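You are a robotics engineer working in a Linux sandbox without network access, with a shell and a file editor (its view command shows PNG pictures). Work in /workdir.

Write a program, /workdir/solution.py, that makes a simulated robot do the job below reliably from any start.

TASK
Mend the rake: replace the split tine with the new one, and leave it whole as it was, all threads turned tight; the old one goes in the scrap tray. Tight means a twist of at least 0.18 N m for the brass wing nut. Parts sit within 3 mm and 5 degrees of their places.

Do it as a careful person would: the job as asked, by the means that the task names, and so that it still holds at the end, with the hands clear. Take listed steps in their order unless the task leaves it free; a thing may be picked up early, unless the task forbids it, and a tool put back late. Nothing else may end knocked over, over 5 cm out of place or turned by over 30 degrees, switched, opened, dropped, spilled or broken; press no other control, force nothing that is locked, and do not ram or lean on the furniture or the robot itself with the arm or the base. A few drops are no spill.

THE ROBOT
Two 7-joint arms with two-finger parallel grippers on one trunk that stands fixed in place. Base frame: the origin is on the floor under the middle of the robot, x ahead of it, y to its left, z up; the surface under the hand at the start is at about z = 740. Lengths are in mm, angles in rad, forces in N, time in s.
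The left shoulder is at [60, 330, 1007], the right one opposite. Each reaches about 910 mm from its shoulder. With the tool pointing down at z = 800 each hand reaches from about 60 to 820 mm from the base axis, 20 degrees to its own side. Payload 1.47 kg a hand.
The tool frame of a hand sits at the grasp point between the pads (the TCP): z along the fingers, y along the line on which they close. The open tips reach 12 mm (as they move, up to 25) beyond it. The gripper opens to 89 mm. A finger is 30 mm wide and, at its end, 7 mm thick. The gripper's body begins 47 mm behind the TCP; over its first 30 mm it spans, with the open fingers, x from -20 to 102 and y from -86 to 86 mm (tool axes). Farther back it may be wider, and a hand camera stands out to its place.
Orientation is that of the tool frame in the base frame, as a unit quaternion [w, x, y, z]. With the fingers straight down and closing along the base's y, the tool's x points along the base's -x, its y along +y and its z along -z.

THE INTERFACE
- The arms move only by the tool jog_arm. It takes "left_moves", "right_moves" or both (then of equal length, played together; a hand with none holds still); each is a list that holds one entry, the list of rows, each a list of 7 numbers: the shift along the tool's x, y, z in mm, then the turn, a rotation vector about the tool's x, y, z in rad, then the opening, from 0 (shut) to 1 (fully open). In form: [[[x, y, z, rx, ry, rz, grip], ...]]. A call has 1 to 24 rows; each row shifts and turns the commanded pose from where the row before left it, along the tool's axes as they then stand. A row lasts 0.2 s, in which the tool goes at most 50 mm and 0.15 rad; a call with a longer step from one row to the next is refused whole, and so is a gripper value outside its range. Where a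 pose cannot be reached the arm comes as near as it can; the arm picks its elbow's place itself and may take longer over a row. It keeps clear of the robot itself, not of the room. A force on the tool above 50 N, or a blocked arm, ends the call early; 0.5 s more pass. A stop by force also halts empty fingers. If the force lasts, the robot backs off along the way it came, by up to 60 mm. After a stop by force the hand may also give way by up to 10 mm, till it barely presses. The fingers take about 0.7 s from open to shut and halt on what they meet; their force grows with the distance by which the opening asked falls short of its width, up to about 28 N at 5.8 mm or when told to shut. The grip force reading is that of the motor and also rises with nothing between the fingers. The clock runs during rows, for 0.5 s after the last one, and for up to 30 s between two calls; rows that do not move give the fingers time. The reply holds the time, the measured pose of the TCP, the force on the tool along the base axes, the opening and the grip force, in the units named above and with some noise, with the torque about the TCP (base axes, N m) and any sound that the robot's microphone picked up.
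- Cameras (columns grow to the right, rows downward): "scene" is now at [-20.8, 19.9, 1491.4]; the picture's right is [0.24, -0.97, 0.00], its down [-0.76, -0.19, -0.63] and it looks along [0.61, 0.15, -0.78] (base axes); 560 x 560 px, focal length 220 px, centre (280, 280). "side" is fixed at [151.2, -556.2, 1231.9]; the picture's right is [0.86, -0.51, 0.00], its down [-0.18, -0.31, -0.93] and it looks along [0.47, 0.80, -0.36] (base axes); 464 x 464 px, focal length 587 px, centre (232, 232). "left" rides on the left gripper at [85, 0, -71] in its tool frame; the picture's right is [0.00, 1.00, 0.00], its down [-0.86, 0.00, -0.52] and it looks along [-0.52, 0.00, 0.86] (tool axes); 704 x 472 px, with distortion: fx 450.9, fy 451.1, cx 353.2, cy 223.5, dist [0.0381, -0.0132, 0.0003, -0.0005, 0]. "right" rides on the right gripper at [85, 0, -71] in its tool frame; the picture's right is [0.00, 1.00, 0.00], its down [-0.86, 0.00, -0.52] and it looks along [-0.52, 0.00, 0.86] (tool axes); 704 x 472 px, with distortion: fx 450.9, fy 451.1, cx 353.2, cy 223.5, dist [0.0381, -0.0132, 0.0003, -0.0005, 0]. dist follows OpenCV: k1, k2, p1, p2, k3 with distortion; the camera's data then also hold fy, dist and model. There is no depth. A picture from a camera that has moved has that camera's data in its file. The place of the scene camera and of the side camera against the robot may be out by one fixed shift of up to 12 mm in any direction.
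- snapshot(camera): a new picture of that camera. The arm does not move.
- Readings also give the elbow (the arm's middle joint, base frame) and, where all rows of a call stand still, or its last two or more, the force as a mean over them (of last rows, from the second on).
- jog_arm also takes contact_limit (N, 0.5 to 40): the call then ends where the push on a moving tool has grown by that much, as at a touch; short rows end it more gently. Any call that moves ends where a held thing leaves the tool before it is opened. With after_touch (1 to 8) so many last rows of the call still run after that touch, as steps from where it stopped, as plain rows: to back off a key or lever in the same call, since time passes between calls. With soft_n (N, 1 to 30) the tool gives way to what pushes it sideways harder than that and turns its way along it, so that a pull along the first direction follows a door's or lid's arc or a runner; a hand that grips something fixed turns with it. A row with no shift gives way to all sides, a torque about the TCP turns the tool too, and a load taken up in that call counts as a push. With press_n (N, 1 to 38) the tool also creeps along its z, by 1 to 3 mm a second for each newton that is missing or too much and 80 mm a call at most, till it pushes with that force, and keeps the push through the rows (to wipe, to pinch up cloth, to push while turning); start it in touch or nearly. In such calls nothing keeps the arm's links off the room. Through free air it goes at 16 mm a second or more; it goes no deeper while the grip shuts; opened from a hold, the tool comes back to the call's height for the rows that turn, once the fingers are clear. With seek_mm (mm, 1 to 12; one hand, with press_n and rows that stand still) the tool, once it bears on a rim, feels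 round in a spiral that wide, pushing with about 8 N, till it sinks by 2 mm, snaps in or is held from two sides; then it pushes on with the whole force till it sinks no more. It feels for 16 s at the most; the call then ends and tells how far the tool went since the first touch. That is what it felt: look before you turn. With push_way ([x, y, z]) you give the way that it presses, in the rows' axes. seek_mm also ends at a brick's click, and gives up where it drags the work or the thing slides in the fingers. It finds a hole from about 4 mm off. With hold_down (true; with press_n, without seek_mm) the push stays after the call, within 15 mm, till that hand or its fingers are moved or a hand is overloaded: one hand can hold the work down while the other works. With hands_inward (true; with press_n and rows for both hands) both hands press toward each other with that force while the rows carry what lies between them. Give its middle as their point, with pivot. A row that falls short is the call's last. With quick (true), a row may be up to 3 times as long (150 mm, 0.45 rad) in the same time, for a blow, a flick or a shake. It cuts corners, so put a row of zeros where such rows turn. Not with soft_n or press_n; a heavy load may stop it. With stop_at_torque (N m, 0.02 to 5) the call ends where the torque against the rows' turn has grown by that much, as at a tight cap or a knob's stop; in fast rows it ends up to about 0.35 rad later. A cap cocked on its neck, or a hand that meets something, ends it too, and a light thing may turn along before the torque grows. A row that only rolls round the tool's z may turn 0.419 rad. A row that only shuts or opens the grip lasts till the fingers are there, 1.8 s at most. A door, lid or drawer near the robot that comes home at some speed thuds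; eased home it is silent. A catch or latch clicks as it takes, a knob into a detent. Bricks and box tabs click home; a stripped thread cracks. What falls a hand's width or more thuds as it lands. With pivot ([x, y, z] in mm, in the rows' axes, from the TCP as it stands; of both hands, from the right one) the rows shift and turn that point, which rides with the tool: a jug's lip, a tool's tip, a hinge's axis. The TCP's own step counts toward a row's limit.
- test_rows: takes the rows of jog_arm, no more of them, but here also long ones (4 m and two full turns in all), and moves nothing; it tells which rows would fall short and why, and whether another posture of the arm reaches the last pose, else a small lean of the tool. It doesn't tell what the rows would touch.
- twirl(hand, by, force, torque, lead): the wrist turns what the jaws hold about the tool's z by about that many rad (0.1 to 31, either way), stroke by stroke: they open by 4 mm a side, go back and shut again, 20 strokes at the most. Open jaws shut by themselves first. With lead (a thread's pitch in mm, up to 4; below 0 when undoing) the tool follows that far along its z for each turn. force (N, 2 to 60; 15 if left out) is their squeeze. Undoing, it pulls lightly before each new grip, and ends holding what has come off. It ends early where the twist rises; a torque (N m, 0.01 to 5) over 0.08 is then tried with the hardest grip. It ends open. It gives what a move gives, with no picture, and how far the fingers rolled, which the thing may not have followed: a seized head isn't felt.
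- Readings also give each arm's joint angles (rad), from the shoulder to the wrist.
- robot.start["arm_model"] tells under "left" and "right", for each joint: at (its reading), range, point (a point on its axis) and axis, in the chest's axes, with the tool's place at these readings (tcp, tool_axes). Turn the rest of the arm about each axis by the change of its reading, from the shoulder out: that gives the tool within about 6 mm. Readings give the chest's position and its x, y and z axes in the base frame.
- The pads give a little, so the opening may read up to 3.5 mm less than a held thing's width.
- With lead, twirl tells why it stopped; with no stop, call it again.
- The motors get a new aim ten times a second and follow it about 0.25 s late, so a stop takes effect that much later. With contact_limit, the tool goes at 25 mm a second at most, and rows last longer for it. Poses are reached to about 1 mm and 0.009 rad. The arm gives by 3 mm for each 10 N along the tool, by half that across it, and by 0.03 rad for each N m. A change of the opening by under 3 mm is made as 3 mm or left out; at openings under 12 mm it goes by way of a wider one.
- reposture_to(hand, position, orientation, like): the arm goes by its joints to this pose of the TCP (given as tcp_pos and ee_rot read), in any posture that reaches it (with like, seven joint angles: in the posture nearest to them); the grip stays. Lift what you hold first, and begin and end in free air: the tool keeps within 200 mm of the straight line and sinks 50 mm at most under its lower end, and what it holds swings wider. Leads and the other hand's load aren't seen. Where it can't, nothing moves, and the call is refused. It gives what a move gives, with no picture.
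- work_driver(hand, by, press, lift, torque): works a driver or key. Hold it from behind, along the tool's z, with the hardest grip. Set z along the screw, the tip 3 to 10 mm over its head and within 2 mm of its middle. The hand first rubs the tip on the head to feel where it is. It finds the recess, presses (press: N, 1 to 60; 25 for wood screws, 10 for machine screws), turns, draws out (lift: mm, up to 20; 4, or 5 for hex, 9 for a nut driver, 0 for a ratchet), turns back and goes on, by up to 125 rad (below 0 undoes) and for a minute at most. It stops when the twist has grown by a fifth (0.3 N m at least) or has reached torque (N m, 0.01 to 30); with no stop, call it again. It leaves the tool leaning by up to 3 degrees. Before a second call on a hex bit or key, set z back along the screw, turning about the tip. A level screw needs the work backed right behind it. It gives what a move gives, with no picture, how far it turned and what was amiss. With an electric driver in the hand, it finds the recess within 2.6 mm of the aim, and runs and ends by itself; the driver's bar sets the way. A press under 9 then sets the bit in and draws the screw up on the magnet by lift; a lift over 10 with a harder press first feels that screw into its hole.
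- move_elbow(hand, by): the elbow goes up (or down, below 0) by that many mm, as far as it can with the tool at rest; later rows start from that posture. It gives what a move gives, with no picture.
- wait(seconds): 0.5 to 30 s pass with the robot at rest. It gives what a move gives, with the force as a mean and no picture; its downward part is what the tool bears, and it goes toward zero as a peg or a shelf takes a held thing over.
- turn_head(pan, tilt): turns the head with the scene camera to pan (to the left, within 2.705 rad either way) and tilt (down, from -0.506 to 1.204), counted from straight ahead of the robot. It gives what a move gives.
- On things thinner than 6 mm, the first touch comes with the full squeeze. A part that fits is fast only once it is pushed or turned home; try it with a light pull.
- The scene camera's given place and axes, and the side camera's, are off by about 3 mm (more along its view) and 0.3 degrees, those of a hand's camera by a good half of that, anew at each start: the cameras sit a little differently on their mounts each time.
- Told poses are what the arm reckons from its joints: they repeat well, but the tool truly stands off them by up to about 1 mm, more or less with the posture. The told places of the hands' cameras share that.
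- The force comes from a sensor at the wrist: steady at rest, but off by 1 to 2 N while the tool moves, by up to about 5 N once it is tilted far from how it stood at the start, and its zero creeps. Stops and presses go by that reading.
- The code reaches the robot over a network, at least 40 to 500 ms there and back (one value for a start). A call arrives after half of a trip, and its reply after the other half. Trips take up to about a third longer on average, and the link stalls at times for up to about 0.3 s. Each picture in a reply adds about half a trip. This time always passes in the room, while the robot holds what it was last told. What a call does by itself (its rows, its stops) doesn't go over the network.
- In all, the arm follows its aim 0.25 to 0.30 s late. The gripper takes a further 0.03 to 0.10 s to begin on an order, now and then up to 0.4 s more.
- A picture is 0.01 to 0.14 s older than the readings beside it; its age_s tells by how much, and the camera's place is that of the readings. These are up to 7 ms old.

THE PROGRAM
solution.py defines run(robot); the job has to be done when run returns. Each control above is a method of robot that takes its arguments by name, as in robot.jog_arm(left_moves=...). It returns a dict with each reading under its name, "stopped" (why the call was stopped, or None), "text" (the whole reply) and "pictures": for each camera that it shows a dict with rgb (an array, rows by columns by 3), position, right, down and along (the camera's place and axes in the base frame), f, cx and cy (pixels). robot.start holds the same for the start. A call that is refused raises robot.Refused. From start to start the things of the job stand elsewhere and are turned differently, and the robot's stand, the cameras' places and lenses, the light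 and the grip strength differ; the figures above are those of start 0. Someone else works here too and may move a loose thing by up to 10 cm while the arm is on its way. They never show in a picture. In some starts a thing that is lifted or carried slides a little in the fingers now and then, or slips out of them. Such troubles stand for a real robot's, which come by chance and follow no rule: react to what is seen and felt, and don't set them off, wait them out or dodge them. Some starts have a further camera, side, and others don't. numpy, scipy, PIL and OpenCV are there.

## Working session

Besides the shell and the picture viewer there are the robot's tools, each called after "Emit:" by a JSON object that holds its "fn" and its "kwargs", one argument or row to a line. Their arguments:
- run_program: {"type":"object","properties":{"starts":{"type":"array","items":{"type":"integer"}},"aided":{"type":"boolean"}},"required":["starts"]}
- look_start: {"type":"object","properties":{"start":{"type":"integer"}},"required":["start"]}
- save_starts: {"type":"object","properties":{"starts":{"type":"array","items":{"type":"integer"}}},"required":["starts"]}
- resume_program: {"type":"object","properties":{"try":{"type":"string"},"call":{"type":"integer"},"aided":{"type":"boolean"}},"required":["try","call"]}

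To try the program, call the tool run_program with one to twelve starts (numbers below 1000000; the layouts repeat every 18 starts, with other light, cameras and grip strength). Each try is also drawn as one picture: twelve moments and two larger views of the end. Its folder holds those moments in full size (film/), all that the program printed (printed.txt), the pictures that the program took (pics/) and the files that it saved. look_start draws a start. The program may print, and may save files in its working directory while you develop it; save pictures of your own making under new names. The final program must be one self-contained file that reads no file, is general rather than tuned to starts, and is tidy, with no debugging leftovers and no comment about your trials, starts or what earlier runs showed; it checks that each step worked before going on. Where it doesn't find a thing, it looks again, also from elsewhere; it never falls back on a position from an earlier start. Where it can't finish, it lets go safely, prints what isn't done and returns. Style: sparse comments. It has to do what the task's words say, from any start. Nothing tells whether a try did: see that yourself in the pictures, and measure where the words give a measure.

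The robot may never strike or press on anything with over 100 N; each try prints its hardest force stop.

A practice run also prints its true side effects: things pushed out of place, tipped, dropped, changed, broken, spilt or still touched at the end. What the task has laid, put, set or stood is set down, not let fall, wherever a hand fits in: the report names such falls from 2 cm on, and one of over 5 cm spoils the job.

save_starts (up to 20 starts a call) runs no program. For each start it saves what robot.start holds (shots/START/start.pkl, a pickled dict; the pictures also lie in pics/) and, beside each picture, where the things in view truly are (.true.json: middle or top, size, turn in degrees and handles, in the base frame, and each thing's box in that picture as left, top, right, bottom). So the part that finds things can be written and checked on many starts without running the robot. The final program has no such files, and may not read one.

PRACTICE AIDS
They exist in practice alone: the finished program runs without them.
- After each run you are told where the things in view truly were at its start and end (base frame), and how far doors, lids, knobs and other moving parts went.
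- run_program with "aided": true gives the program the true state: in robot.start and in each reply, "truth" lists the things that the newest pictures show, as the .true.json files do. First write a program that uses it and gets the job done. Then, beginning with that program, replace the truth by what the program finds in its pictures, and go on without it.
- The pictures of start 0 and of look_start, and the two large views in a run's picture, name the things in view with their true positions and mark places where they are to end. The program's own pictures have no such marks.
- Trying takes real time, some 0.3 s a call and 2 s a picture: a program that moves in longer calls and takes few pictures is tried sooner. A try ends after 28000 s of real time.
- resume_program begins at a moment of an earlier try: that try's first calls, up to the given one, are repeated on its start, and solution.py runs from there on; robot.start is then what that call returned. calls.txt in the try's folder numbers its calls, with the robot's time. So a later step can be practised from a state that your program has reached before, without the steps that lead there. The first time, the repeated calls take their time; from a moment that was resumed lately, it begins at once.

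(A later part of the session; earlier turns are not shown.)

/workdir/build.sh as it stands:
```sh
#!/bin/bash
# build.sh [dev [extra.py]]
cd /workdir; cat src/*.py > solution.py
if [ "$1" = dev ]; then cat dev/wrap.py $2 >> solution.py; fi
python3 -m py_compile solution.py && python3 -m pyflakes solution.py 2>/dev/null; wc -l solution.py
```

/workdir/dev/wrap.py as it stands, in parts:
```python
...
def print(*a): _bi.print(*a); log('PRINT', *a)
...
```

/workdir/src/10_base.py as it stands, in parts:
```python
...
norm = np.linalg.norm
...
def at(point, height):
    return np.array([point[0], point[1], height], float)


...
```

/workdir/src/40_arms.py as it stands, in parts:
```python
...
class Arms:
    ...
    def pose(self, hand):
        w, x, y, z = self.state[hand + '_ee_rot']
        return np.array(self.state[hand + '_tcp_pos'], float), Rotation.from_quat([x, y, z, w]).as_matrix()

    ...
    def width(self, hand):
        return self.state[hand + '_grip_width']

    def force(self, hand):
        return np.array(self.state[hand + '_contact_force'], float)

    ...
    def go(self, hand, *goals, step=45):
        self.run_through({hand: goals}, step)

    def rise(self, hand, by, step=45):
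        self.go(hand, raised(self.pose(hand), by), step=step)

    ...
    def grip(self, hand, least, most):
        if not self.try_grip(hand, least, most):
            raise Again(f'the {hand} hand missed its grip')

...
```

```bash
cd /workdir && ./build.sh >/dev/null; for s in 515 516 519; do echo == $s; grep -h "TINE" runs/033_start$s/log.txt | awk '{printf "%s ", $6}'; echo; done; awk '/STEP fit_new_tine/{f=1} f' runs/033_start515/log.txt | cut -c1-210 | head -50
```

```text
== 515
-90.0 -90.0 -90.0 -90.0 -90.0 -90.0 -90.0 -90.0 -90.0 -90.0 -90.0 -90.0 -90.0 -90.0 -90.0 -90.0 -90.0 -90.0 -90.0 -90.0 -90.0 -90.0 -90.0 -90.0 -90.0 -90.0 -90.0 -90.0 -90.0 -90.0 -90.0 -90.0 -90.0 -90.0 -90.0 -90.0 -90.0 -90.0 -90.0 -90.0 -90.0 -90.0 -90.0 -90.0 -90.0 -90.0 -90.0 -90.0 -90.0 -90.0 -90.0 -90.0 -90.0 -90.0 -90.0 -90.0 -90.0 -90.0 -90.0 
== 516
-90.0 -90.0 -90.0 -90.0 -90.0 -90.0 -90.0 -90.0 -90.0 -90.0 -90.0 -90.0 -90.0 -90.0 -90.0 -89.0 -89.0 -89.0 -89.0 -89.0 -89.0 -89.0 -89.0 -89.0 -89.0 -89.0 -89.0 -89.0 -89.0 -89.0 -89.0 -89.0 -89.0 -89.0 -89.0 -89.0 -89.0 -89.0 -89.0 -89.0 -89.0 -89.0 -89.0 -89.0 -89.0 -89.0 -89.0 -89.0 -89.0 -89.0 -89.0 -89.0 -89.0 -89.0 -89.0 -89.0 -89.0 -89.0 
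== 519
-90.0 -90.0 -90.0 -90.0 -90.0 -90.0 -90.0 -90.0 -90.0 -90.0 -90.0 -90.0 -90.0 -90.0 -90.0 -90.0 -90.0 -90.0 -90.0 -90.0 -90.0 -90.0 -90.0 -90.0 -90.0 -90.0 -90.0 -90.0 -90.0 -90.0 -90.0 -90.0 -90.0 -90.0 -90.0 -90.0 -90.0 -90.0 -90.0 -90.0 -90.0 -90.0 -90.0 -90.0 -90.0 -90.0 -90.0 -90.0 -90.0 -90.0 -89.0 -89.0 -89.0 -89.0 -89.0 -89.0 -89.0 -89.0 -89.0 
STEP fit_new_tine after call 104 t 235.0 studs {left: [569.35 142.46 886.  ], right: [569.9  -81.38 886.  ]} err {left: [0.36 0.65 0.14], right: [1.51 0.23 1.12]}
105 travel.go._watched t=237.8 r p=[420.5, -185.4, 991.0] y=270.2 l=[ 0. -0.] F=[0.1, 0.1, -0.3] T=-0.01 w=31.6 j=[0.3, -0.3, 0.0]
       TINE [570.0, -220.0, 798.0] yaw -90.0 tilt 0
107 draw_tine.travel.swing t=239.3 r p=[569.8, -222.2, 990.3] y=270.2 l=[19.8  0.1] F=[0.3, -0.3, 0.1] T=0.01 w=31.6 j=[0.2, 0.1, 0.4]
108 draw_tine.travel._watched t=241.2 r p=[570.0, -222.6, 913.9] y=270.1 l=[20.3  0.1] F=[0.0, 0.1, 0.0] T=0.0 w=31.6 j=[0.2, 0.2, 0.4]
       TINE [570.0, -220.0, 798.0] yaw -90.0 tilt 0
110 snap right _main.fit_new_tine.draw_tine
       see_head -> [ 570.08 -219.48  848.  ]
111 reach_for.go._watched t=242.8 r p=[570.5, -223.2, 883.7] y=270.2 l=[19.8 -0. ] F=[0.1, -0.1, 0.1] T=0.01 w=31.6 j=[0.2, 0.3, 0.5]
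       TINE [570.0, -220.0, 798.0] yaw -90.0 tilt 0
113 reach_for.feel._watched t=244.9 r p=[569.6, -222.6, 863.5] y=270.2 l=[20.3  0.1] F=[0.3, 0.0, -0.1] T=0.02 w=31.6 j=[0.1, 0.3, 0.5]
       TINE [570.0, -220.0, 798.0] yaw -90.0 tilt 0
115 _gripped.try_grip._watched t=246.3 r p=[569.7, -222.6, 863.8] y=270.2 l=[20.2  0. ] F=[0.2, -0.1, 0.2] T=0.02 w=16.0 j=[0.1, 0.3, 0.5]
       TINE [570.0, -220.0, 798.0] yaw -90.0 tilt 0
117 rise.go._watched t=248.4 r p=[570.1, -222.4, 875.8] y=270.2 l=[20.2  0. ] F=[0.1, 0.3, -0.3] T=0.01 w=16.0 j=[0.1, 0.3, 0.5]
       TINE [570.0, -220.0, 810.0] yaw -90.0 tilt 0
119 rise.go._watched t=250.6 r p=[569.8, -222.2, 926.1] y=270.2 l=[20.2  0. ] F=[0.0, 0.1, -0.3] T=0.0 w=16.0 j=[0.1, 0.2, 0.4]
       TINE [570.0, -220.0, 860.0] yaw -90.0 tilt 0
       draw_tine -> <[-2.53  0.   15.91] z=[0.345, 0.0, -0.938] x=[-0.938, -0.0, -0.345]>
121 fit_new_tine.travel._watched t=253.9 r p=[570.7, -0.6, 1000.1] y=270.0 l=[20.2 -0. ] F=[0.1, 0.3, 0.0] T=0.0 w=16.0 j=[0.4, 0.3, 0.3]
       TINE [571.0, 2.0, 934.0] yaw -90.0 tilt 0
123 snap right _main.fit_new_tine
       fit_held -> (<[-2.82  0.3  15.68] z=[0.329, 0.0, -0.944] x=[-0.944, 0.0, -0.329]>, 0.565)
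       held_tine -> <[-2.53  0.   15.91] z=[0.345, 0.0, -0.938] x=[-0.938, -0.0, -0.345]>
       see_head -> [569.23  31.02 862.  ]
124 sink_tine.go._watched t=256.2 r p=[568.9, -1.1, 975.5] y=270.1 l=[20.2  0. ] F=[0.1, 0.2, 0.0] T=0.01 w=16.0 j=[0.4, 0.3, 0.3]
       TINE [569.0, 1.0, 910.0] yaw -90.0 tilt 0
126 push.feel._watched t=261.9 r p=[569.8, 1.1, 878.2] y=270.0 l=[20.2 -0. ] F=[0.2, 0.1, 0.6] T=0.01 w=16.0 j=[0.4, 0.4, 0.4]
    >> stopped in row 24 (right hand): the force on the tool changed by as much as was asked; the commanded pose now lies on the row's line, as far along as the tool got
       TINE [570.0, 2.0, 812.0] yaw -90.0 tilt 1
128 sink_tine.open._watched t=263.4 r p=[569.8, 1.1, 878.1] y=270.0 l=[20.2 -0. ] F=[0.2, 0.4, 0.1] T=0.01 w=31.6 j=[0.4, 0.4, 0.4]
       TINE [570.0, 3.0, 812.0] yaw -90.0 tilt 0
130 rise.go._watched t=265.4 r p=[570.0, 1.2, 908.0] y=270.0 l=[20.2 -0. ] F=[0.1, 0.1, -0.2] T=0.01 w=31.6 j=[0.4, 0.4, 0.4]
       TINE [570.0, 3.0, 812.0] yaw -90.0 tilt 0
       sink_tine -> True
132 new_tine_seated.travel._watched t=266.9 r p=[569.3, -1.4, 937.6] y=270.1 l=[20.2  0. ] F=[0.2, 0.0, -0.1] T=0.01 w=31.6 j=[0.4, 0.4, 0.4]
       TINE [570.0, 3.0, 812.0] yaw -90.0 tilt 0
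134 snap right _main.fit_new_tine.new_tine_seated
       see_head -> [570.05   3.65 862.  ]
       new_tine_seated -> True
STEP again after call 134 t 266.9 studs {left: [569.35 142.46 886.  ], right: [569.9  -81.38 886.  ]} err {left: [0.36 0.65 0.14], right: [1.51 0.23 1.12]}
135 draw_tine.travel._watched t=268.5 r p=[570.0, -1.0, 927.7] y=270.1 l=[19.7 -0.1] F=[0.3, 0.1, 0.0] T=0.02 w=31.6 j=[0.4, 0.4, 0.4]
       TINE [570.0, 3.0, 812.0] yaw -90.0 tilt 0
137 snap right _main.again.draw_tine
       see_head -> [569.8    3.37 862.  ]
138 reach_for.go._watched t=270.2 r p=[569.3, -0.3, 897.3] y=270.5 l=[20.2  0.4] F=[0.0, 0.3, -0.2] T=0.0 w=31.6 j=[0.4, 0.4, 0.4]
       TINE [570.0, 3.0, 812.0] yaw -90.0 tilt 0
140 reach_for.feel._watched t=272.0 r p=[570.1, 0.3, 877.8] y=270.2 l=[19.7 -0.3] F=[-0.1, 0.1, 0.0] T=0.0 w=31.6 j=[0.4, 0.4, 0.4]
       TINE [570.0, 3.0, 812.0] yaw -90.0 tilt 0
142 _gripped.try_grip._watched t=273.7 r p=[570.3, 0.3, 877.9] y=270.2 l=[19.7 -0.3] F=[0.1, 0.2, -0.1] T=0.0 w=16.0 j=[0.4, 0.4, 0.4]
```

```bash
cd /workdir && cat > solution.py <<'EOF'
def run(robot):
    rep = robot.snapshot(camera='right')
    for t in rep.get('truth', []):
        if 'tine' in t['name']:
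            print(t['name'], t['centre'], t['yaw'], t['tilt'])
    print(robot.start['right_tcp_pos'], robot.start['right_grip_width'], robot.start['right_contact_force'])
EOF
```

```text
(no output)
```

Emit:
{"fn": "resume_program", "kwargs": {
  "try": "032_start515",
  "call": 121,
  "aided": true
}}

```text
start 515: the program ran to its end; ended at 266 s after 1 calls; force stops 0; side effects: none; picture: runs/034_start515/film.png
truly, at the start (base frame, mm): tine middle [570.0, 114.0, 812.0], turned -90.0 degrees; tine middle [570.0, 86.0, 812.0], turned -90.0 degrees; tine middle [570.0, 58.0, 812.0], turned -90.0 degrees; tine middle [570.0, 30.0, 812.0], turned -90.0 degrees; tine middle [570.0, -220.0, 798.0], turned -90.0 degrees; tine middle [570.0, -26.0, 812.0], turned -90.0 degrees; tine middle [570.0, -54.0, 812.0], turned -90.0 degrees; keeper strip middle [570.0, 30.0, 868.0], turned -90.0 degrees; brass wing nut middle [570.0, 142.0, 884.0], turned -90.0 degrees; brass wing nut middle [570.0, -82.0, 884.0], turned -90.0 degrees; split tine middle [570.0, 2.0, 812.0], turned -90.0 degrees; rake scrap top [696.0, 357.0, 744.0], turned -129.0 degrees; olive rake middle [684.0, 30.0, 853.0], turned -90.0 degrees
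truly, at the end (base frame, mm): tine middle [570.0, 113.0, 812.0], turned -90.0 degrees; tine middle [570.0, 85.0, 812.0], turned -90.0 degrees; tine middle [570.0, 57.0, 812.0], turned -90.0 degrees; tine middle [569.0, 29.0, 812.0], turned -90.0 degrees; tine middle [570.0, 2.0, 812.0], turned -101.0 degrees; tine middle [569.0, -26.0, 812.0], turned -90.0 degrees; tine middle [569.0, -54.0, 812.0], turned -90.0 degrees; keeper strip middle [406.0, 30.0, 746.0], turned -90.0 degrees; brass wing nut middle [420.0, 244.0, 750.0], turned 70.0 degrees; brass wing nut middle [421.0, -186.0, 750.0], turned 91.0 degrees; split tine middle [697.0, 361.0, 750.0], turned 155.0 degrees; rake scrap top [696.0, 357.0, 744.0], turned -129.0 degrees; olive rake middle [684.0, 30.0, 853.0], turned -90.0 degrees; scrap tray middle [696.0, 357.0, 752.0], turned -129.0 degrees; leaflet middle [967.0, 295.0, 873.0], turned -86.0 degrees
tine [570.0, 113.0, 812.0] -90.0 0
tine [570.0, 85.0, 812.0] -90.0 0
tine [570.0, 57.0, 812.0] -90.0 0
tine [569.0, 29.0, 812.0] -90.0 0
tine [570.0, 2.0, 812.0] -101.0 0
tine [569.0, -26.0, 812.0] -90.0 0
tine [569.0, -54.0, 812.0] -90.0 0
split tine [697.0, 361.0, 750.0] 155.0 87
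[570.3, -1.4, 937.5] 31.6 [0.1, 0.2, 0.0]
```

Emit:
{"fn": "resume_program", "kwargs": {
  "try": "032_start515",
  "call": 117,
  "aided": true
}}

```text
start 515: the program ran to its end; ended at 262 s after 1 calls; force stops 0; side effects: rake tine is still touched; picture: runs/035_start515/film.png
truly, at the start (base frame, mm): tine middle [570.0, 114.0, 812.0], turned -90.0 degrees; tine middle [570.0, 86.0, 812.0], turned -90.0 degrees; tine middle [570.0, 58.0, 812.0], turned -90.0 degrees; tine middle [570.0, 30.0, 812.0], turned -90.0 degrees; tine middle [570.0, -220.0, 798.0], turned -90.0 degrees; tine middle [570.0, -26.0, 812.0], turned -90.0 degrees; tine middle [570.0, -54.0, 812.0], turned -90.0 degrees; keeper strip middle [570.0, 30.0, 868.0], turned -90.0 degrees; brass wing nut middle [570.0, 142.0, 884.0], turned -90.0 degrees; brass wing nut middle [570.0, -82.0, 884.0], turned -90.0 degrees; split tine middle [570.0, 2.0, 812.0], turned -90.0 degrees; rake scrap top [696.0, 357.0, 744.0], turned -129.0 degrees; olive rake middle [684.0, 30.0, 853.0], turned -90.0 degrees
truly, at the end (base frame, mm): tine middle [570.0, 113.0, 812.0], turned -90.0 degrees; tine middle [570.0, 85.0, 812.0], turned -90.0 degrees; tine middle [570.0, 57.0, 812.0], turned -90.0 degrees; tine middle [569.0, 29.0, 812.0], turned -90.0 degrees; tine middle [570.0, 2.0, 812.0], turned -101.0 degrees; tine middle [569.0, -26.0, 812.0], turned -90.0 degrees; tine middle [569.0, -54.0, 812.0], turned -90.0 degrees; keeper strip middle [406.0, 30.0, 746.0], turned -90.0 degrees; brass wing nut middle [420.0, 244.0, 750.0], turned 70.0 degrees; brass wing nut middle [421.0, -186.0, 750.0], turned 91.0 degrees; split tine middle [697.0, 361.0, 750.0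], turned 155.0 degrees; rake scrap top [696.0, 357.0, 744.0], turned -129.0 degrees; olive rake middle [684.0, 30.0, 853.0], turned -90.0 degrees; scrap tray middle [696.0, 357.0, 752.0], turned -129.0 degrees; leaflet middle [967.0, 295.0, 873.0], turned -86.0 degrees
tine [570.0, 113.0, 812.0] -90.0 0
tine [570.0, 85.0, 812.0] -90.0 0
tine [570.0, 57.0, 812.0] -90.0 0
tine [569.0, 29.0, 812.0] -90.0 0
tine [570.0, 2.0, 812.0] -101.0 0
tine [569.0, -26.0, 812.0] -90.0 0
tine [569.0, -54.0, 812.0] -90.0 0
split tine [697.0, 361.0, 750.0] 155.0 87
[569.4, -0.5, 876.9] 15.6 [0.3, 0.2, 0.6]
```

Emit:
{"fn": "resume_program", "kwargs": {
  "try": "032_start515",
  "call": 115,
  "aided": true
}}

```text
start 515: the program ran to its end; ended at 254 s after 1 calls; force stops 0; side effects: rake tine is still touched; picture: runs/036_start515/film.png
truly, at the start (base frame, mm): tine middle [570.0, 114.0, 812.0], turned -90.0 degrees; tine middle [570.0, 86.0, 812.0], turned -90.0 degrees; tine middle [570.0, 58.0, 812.0], turned -90.0 degrees; tine middle [570.0, 30.0, 812.0], turned -90.0 degrees; tine middle [570.0, -220.0, 798.0], turned -90.0 degrees; tine middle [570.0, -26.0, 812.0], turned -90.0 degrees; tine middle [570.0, -54.0, 812.0], turned -90.0 degrees; keeper strip middle [570.0, 30.0, 868.0], turned -90.0 degrees; brass wing nut middle [570.0, 142.0, 884.0], turned -90.0 degrees; brass wing nut middle [570.0, -82.0, 884.0], turned -90.0 degrees; split tine middle [570.0, 2.0, 812.0], turned -90.0 degrees; rake scrap top [696.0, 357.0, 744.0], turned -129.0 degrees; olive rake middle [684.0, 30.0, 853.0], turned -90.0 degrees
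truly, at the end (base frame, mm): tine middle [570.0, 113.0, 812.0], turned -90.0 degrees; tine middle [569.0, 85.0, 812.0], turned -90.0 degrees; tine middle [569.0, 57.0, 812.0], turned -90.0 degrees; tine middle [569.0, 29.0, 812.0], turned -90.0 degrees; tine middle [570.0, 2.0, 934.0], turned -101.0 degrees; tine middle [569.0, -26.0, 812.0], turned -90.0 degrees; tine middle [569.0, -55.0, 812.0], turned -90.0 degrees; keeper strip middle [406.0, 30.0, 746.0], turned -90.0 degrees; brass wing nut middle [420.0, 244.0, 750.0], turned 70.0 degrees; brass wing nut middle [421.0, -186.0, 750.0], turned 91.0 degrees; split tine middle [697.0, 361.0, 750.0], turned 155.0 degrees; rake scrap top [696.0, 357.0, 744.0], turned -129.0 degrees; olive rake middle [683.0, 29.0, 853.0], turned -90.0 degrees; scrap tray middle [696.0, 357.0, 752.0], turned -129.0 degrees; leaflet middle [967.0, 295.0, 873.0], turned -86.0 degrees
tine [570.0, 113.0, 812.0] -90.0 0
tine [569.0, 85.0, 812.0] -90.0 0
tine [569.0, 57.0, 812.0] -90.0 0
tine [569.0, 29.0, 812.0] -90.0 0
tine [570.0, 2.0, 934.0] -101.0 0
tine [569.0, -26.0, 812.0] -90.0 0
tine [569.0, -55.0, 812.0] -90.0 0
split tine [697.0, 361.0, 750.0] 155.0 87
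[569.9, -0.2, 999.0] 15.6 [0.1, 0.0, -0.2]
```

Emit:
{"fn": "resume_program", "kwargs": {
  "try": "032_start515",
  "call": 110,
  "aided": true
}}

```text
start 515: the program ran to its end; ended at 245 s after 1 calls; force stops 0; side effects: none; picture: runs/037_start515/film.png
truly, at the start (base frame, mm): tine middle [570.0, 114.0, 812.0], turned -90.0 degrees; tine middle [570.0, 86.0, 812.0], turned -90.0 degrees; tine middle [570.0, 58.0, 812.0], turned -90.0 degrees; tine middle [570.0, 30.0, 812.0], turned -90.0 degrees; tine middle [570.0, -220.0, 798.0], turned -90.0 degrees; tine middle [570.0, -26.0, 812.0], turned -90.0 degrees; tine middle [570.0, -54.0, 812.0], turned -90.0 degrees; keeper strip middle [570.0, 30.0, 868.0], turned -90.0 degrees; brass wing nut middle [570.0, 142.0, 884.0], turned -90.0 degrees; brass wing nut middle [570.0, -82.0, 884.0], turned -90.0 degrees; split tine middle [570.0, 2.0, 812.0], turned -90.0 degrees; rake scrap top [696.0, 357.0, 744.0], turned -129.0 degrees; olive rake middle [684.0, 30.0, 853.0], turned -90.0 degrees
truly, at the end (base frame, mm): tine middle [570.0, 113.0, 812.0], turned -90.0 degrees; tine middle [569.0, 85.0, 812.0], turned -90.0 degrees; tine middle [569.0, 57.0, 812.0], turned -90.0 degrees; tine middle [569.0, 29.0, 812.0], turned -90.0 degrees; tine middle [570.0, -220.0, 798.0], turned -90.0 degrees; tine middle [569.0, -26.0, 812.0], turned -90.0 degrees; tine middle [569.0, -55.0, 812.0], turned -90.0 degrees; keeper strip middle [406.0, 30.0, 746.0], turned -90.0 degrees; brass wing nut middle [420.0, 244.0, 750.0], turned 70.0 degrees; brass wing nut middle [421.0, -186.0, 750.0], turned 91.0 degrees; split tine middle [697.0, 361.0, 750.0], turned 155.0 degrees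; rake scrap top [696.0, 357.0, 744.0], turned -129.0 degrees; scrap tray middle [696.0, 357.0, 752.0], turned -129.0 degrees; olive rake middle [683.0, 29.0, 853.0], turned -90.0 degrees; leaflet middle [967.0, 295.0, 873.0], turned -86.0 degrees
tine [570.0, 113.0, 812.0] -90.0 0
tine [569.0, 85.0, 812.0] -90.0 0
tine [569.0, 57.0, 812.0] -90.0 0
tine [569.0, 29.0, 812.0] -90.0 0
tine [570.0, -220.0, 798.0] -90.0 0
tine [569.0, -26.0, 812.0] -90.0 0
tine [569.0, -55.0, 812.0] -90.0 0
split tine [697.0, 361.0, 750.0] 155.0 87
[569.9, -223.0, 863.1] 31.6 [0.1, 0.3, 0.0]
```

```bash
cd /workdir && cat src/10_base.py src/20_view.py src/30_parts.py src/35_loose.py src/40_arms.py > /tmp/lib.py && cat /tmp/lib.py > solution.py && cat >> solution.py <<'EOF'

def run(robot):
    arms = Arms(robot); arms.opening['right'] = 32.0; arms.opening['left'] = 60.0
    def show(tag):
        rep = robot.snapshot(camera='right'); p = arms.pose('right')[0]
        t = min((t for t in rep['truth'] if t['name'] == 'tine'), key=lambda t: norm(np.array(t['centre'])[:2] - p[:2]))
        print(tag, t['centre'], t['yaw'], t['tilt'], p, arms.width('right'), arms.state['right_grip_force'], arms.force('right'))
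    arms.grip('right', 14, 17.5); show('grip')
    arms.rise('right', 12, 4); show('rise12')
    arms.rise('right', 50, 12); show('rise50')
    p, r = arms.pose('right')
    arms.go('right', (at(p, 1016), r), (np.array([569.9, -0.2, 1016]), r), (np.array([569.9, -0.2, 999]), r)); show('travel')
EOF
```

```text
(no output)
```

Emit:
{"fn": "resume_program", "kwargs": {
  "try": "032_start515",
  "call": 110,
  "aided": true
}}

```text
start 515: the program ran to its end; ended at 255 s after 8 calls; force stops 0; side effects: rake tine is still touched; picture: runs/038_start515/film.png
truly, at the start (base frame, mm): tine middle [570.0, 114.0, 812.0], turned -90.0 degrees; tine middle [570.0, 86.0, 812.0], turned -90.0 degrees; tine middle [570.0, 58.0, 812.0], turned -90.0 degrees; tine middle [570.0, 30.0, 812.0], turned -90.0 degrees; tine middle [570.0, -220.0, 798.0], turned -90.0 degrees; tine middle [570.0, -26.0, 812.0], turned -90.0 degrees; tine middle [570.0, -54.0, 812.0], turned -90.0 degrees; keeper strip middle [570.0, 30.0, 868.0], turned -90.0 degrees; brass wing nut middle [570.0, 142.0, 884.0], turned -90.0 degrees; brass wing nut middle [570.0, -82.0, 884.0], turned -90.0 degrees; split tine middle [570.0, 2.0, 812.0], turned -90.0 degrees; rake scrap top [696.0, 357.0, 744.0], turned -129.0 degrees; olive rake middle [684.0, 30.0, 853.0], turned -90.0 degrees
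truly, at the end (base frame, mm): tine middle [570.0, 113.0, 812.0], turned -90.0 degrees; tine middle [569.0, 85.0, 812.0], turned -90.0 degrees; tine middle [569.0, 57.0, 812.0], turned -90.0 degrees; tine middle [569.0, 29.0, 812.0], turned -90.0 degrees; tine middle [570.0, 3.0, 933.0], turned -90.0 degrees; tine middle [569.0, -26.0, 812.0], turned -90.0 degrees; tine middle [569.0, -55.0, 812.0], turned -90.0 degrees; keeper strip middle [406.0, 30.0, 746.0], turned -90.0 degrees; brass wing nut middle [420.0, 244.0, 750.0], turned 70.0 degrees; brass wing nut middle [421.0, -186.0, 750.0], turned 91.0 degrees; split tine middle [697.0, 361.0, 750.0], turned 155.0 degrees; rake scrap top [696.0, 357.0, 744.0], turned -129.0 degrees; olive rake middle [683.0, 29.0, 853.0], turned -90.0 degrees; scrap tray middle [696.0, 357.0, 752.0], turned -129.0 degrees; leaflet middle [967.0, 295.0, 873.0], turned -86.0 degrees
grip [570.0, -220.0, 798.0] -90.0 0 [ 569.9 -223.   863.2] 16.0 26.3 [0.  0.1 0.4]
rise12 [570.0, -220.0, 810.0] -90.0 0 [ 569.7 -223.   875.1] 16.0 25.8 [ 0.   0.1 -0.5]
rise50 [570.0, -221.0, 860.0] -90.0 0 [ 570.1 -223.6  925.2] 16.0 26.0 [ 0.   0.1 -0.5]
travel [570.0, 3.0, 933.0] -90.0 0 [5.699e+02 5.000e-01 9.982e+02] 16.0 25.3 [ 0.1  0.3 -0.2]
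```

```bash
cd /workdir && ./build.sh && md5sum solution.py && cut -d' ' -f1,2,4 runs/032_start514/calls.txt | awk '{printf "%s:%s:%s ", $1,$2,substr($3,1,1)} END{print ""}' | fold -w 200
```

```text
1831 solution.py
80f6d8b12a391d921a180e8ea87e01fe  solution.py
1:5.9:r 2:9.0:r 3:11.4:j 4:11.6:s 5:12.0:s 6:14.9:j 7:15.1:s 8:15.5:s 9:18.0:j 10:18.2:s 11:18.5:s 12:22.4:j 13:22.6:s 14:23.0:s 15:25.4:j 16:29.2:r 17:30.9:j 18:31.1:s 19:33.9:j 20:35.5:r 21:37.3:j 2
2:37.4:s 23:39.7:j 24:43.7:r 25:45.8:j 26:47.1:r 27:49.0:j 28:49.2:s 29:49.5:s 30:53.4:j 31:53.6:s 32:54.0:s 33:55.5:j 34:57.2:j 35:60.5:j 36:66.4:j 37:72.2:j 38:78.1:j 39:84.0:j 40:90.1:j 41:96.2:j 4
2:102.3:j 43:108.4:j 44:114.6:j 45:120.6:j 46:126.7:j 47:132.6:j 48:133.9:j 49:135.2:j 50:136.7:j 51:138.2:j 52:139.5:j 53:141.2:j 54:142.5:j 55:145.8:j 56:147.1:j 57:149.7:j 58:151.0:j 59:152.7:j 60:
154.0:j 61:155.4:j 62:156.9:j 63:158.2:j 64:159.9:j 65:161.2:j 66:164.5:j 67:165.8:j 68:168.4:j 69:169.5:j 70:171.2:j 71:173.5:j 72:178.1:r 73:180.0:j 74:180.2:s 75:181.6:j 76:183.5:j 77:184.8:j 78:18
7.5:j 79:189.4:j 80:192.5:j 81:193.8:j 82:196.4:j 83:197.5:j 84:199.2:j 85:199.4:s 86:201.8:j 87:203.9:r 88:205.6:j 89:207.9:j 90:212.4:r 91:214.1:j 92:214.3:s 93:217.3:j 94:217.5:s 95:218.9:j 96:220.
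8:j 97:222.1:j 98:224.0:j 99:226.7:j 100:232.0:j 101:232.2:s 102:235.7:j 103:240.8:j 104:241.9:j 105:243.6:j 106:246.1:j 107:246.2:s 108:251.0:r 109:252.9:j 110:253.1:s 111:254.5:j 112:256.4:j 113:257
.7:j 114:259.6:j 115:261.7:j 116:265.0:j 117:265.2:s 118:267.3:j 119:272.9:j 120:274.0:j 121:275.9:j 122:277.1:j 123:277.3:s 124:279.6:j 125:284.2:r 126:286.5:j 127:286.7:s 128:288.2:j 129:290.1:j 130
:291.6:j 131:292.6:j 132:293.9:j 133:296.8:j 134:298.9:j 135:300.5:r 136:302.6:j 137:304.2:r 138:306.1:j 139:306.2:s 140:306.6:s 141:308.6:j 142:310.9:r 143:312.6:j 144:314.5:j 145:316.1:r 146:317.8:j
 147:317.9:s 148:322.0:j 149:322.2:s 150:326.1:j 151:326.3:s 152:328.1:j 153:332.8:j 154:334.1:j 155:336.6:j 156:337.9:j 157:340.2:j 158:342.3:j 159:345.0:j 160:346.3:j 161:348.9:j 162:350.0:j 163:351
.7:j 164:356.0:j 165:356.1:s 166:360.2:j 167:360.4:s 168:364.2:j 169:364.5:s 170:367.9:j 171:368.1:s 172:369.6:j 173:371.7:j 174:373.0:j 175:376.5:j 176:379.3:r 177:381.8:j 178:381.9:s 179:382.3:s 180
:384.6:j 181:384.8:s 182:385.1:s 183:387.1:j 184:387.3:s 185:387.6:s 186:389.4:j 187:389.6:s 188:389.9:s 189:391.8:j 190:391.9:s 191:392.2:s 192:394.2:j 193:398.9:j 194:400.0:j 195:401.7:j 196:403.8:j
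 197:404.0:s 198:404.3:s 199:406.4:j 200:408.7:r 201:410.4:j 202:412.3:j 203:414.1:r 204:416.4:j 205:416.6:s 206:418.4:j 207:420.5:j 208:422.0:j 209:425.5:j 210:425.7:s 211:427.9:j 212:430.2:j 213:431
.5:j 214:433.2:j 215:435.1:r 216:437.4:j 217:437.6:s 218:439.1:j 219:441.0:j 220:442.3:j 221:446.4:j 222:447.7:j 223:449.0:j 224:450.3:j 225:454.4:j 226:454.6:s 227:457.0:j 228:459.0:r 229:460.7:j 230
:460.8:s 231:465.0:j 232:465.1:s 233:469.0:j 234:469.2:s 235:471.5:j 236:473.6:r 237:475.3:j 238:478.4:j 239:479.7:j 240:482.2:j 241:483.7:j 242:485.8:j 243:487.9:j 244:492.2:j 245:493.5:j 246:496.0:j
 247:497.1:j 248:498.8:j 249:503.1:j 250:503.3:s 251:507.4:j 252:507.6:s 253:511.4:j 254:511.6:s 255:513.2:j 256:517.1:j 257:518.4:j 258:520.9:j 259:522.4:j 260:524.5:j 261:526.6:j 262:531.4:j 263:532
.6:j 264:535.1:j 265:536.2:j 266:537.9:j 267:543.4:j 268:543.6:s 269:547.7:j 270:547.9:s 271:551.7:j 272:551.9:s 273:556.3:j 274:556.5:s 275:558.1:j 276:560.0:j 277:561.3:j 278:565.2:j 279:565.4:s 280
:567.5:j 281:569.8:j 282:571.0:j 283:572.8:j 284:576.5:r 285:580.1:j 286:580.3:s 287:580.7:s 288:584.6:j 289:584.7:s 290:585.1:s 291:587.6:j 292:589.3:j 293:592.5:j 294:598.8:j 295:604.8:j 296:610.9:j
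 297:617.0:j 298:623.1:j 299:629.2:j 300:635.0:j 301:641.0:j 302:647.1:j 303:653.2:j 304:657.8:j 305:659.2:j 306:660.5:j 307:662.5:j 308:664.0:j 309:665.2:j 310:670.6:j 311:672.0:j 312:673.2:j 313:674
.5:j 314:675.9:j 315:678.5:j 316:683.2:j 317:684.5:j 318:685.8:j 319:687.1:j 320:688.4:j 321:689.7:j 322:694.0:j 323:695.4:j 324:696.6:j 325:698.0:j 326:699.2:j 327:700.8:j 328:701.8:j 329:703.1:j 330
:705.1:j 331:707.6:j 332:711.3:j 333:711.5:s 334:711.9:s 335:715.8:j 336:715.9:s 337:716.3:s 338:718.4:j 339:720.7:r 340:722.6:j 341:726.4:r 342:728.1:j 
```

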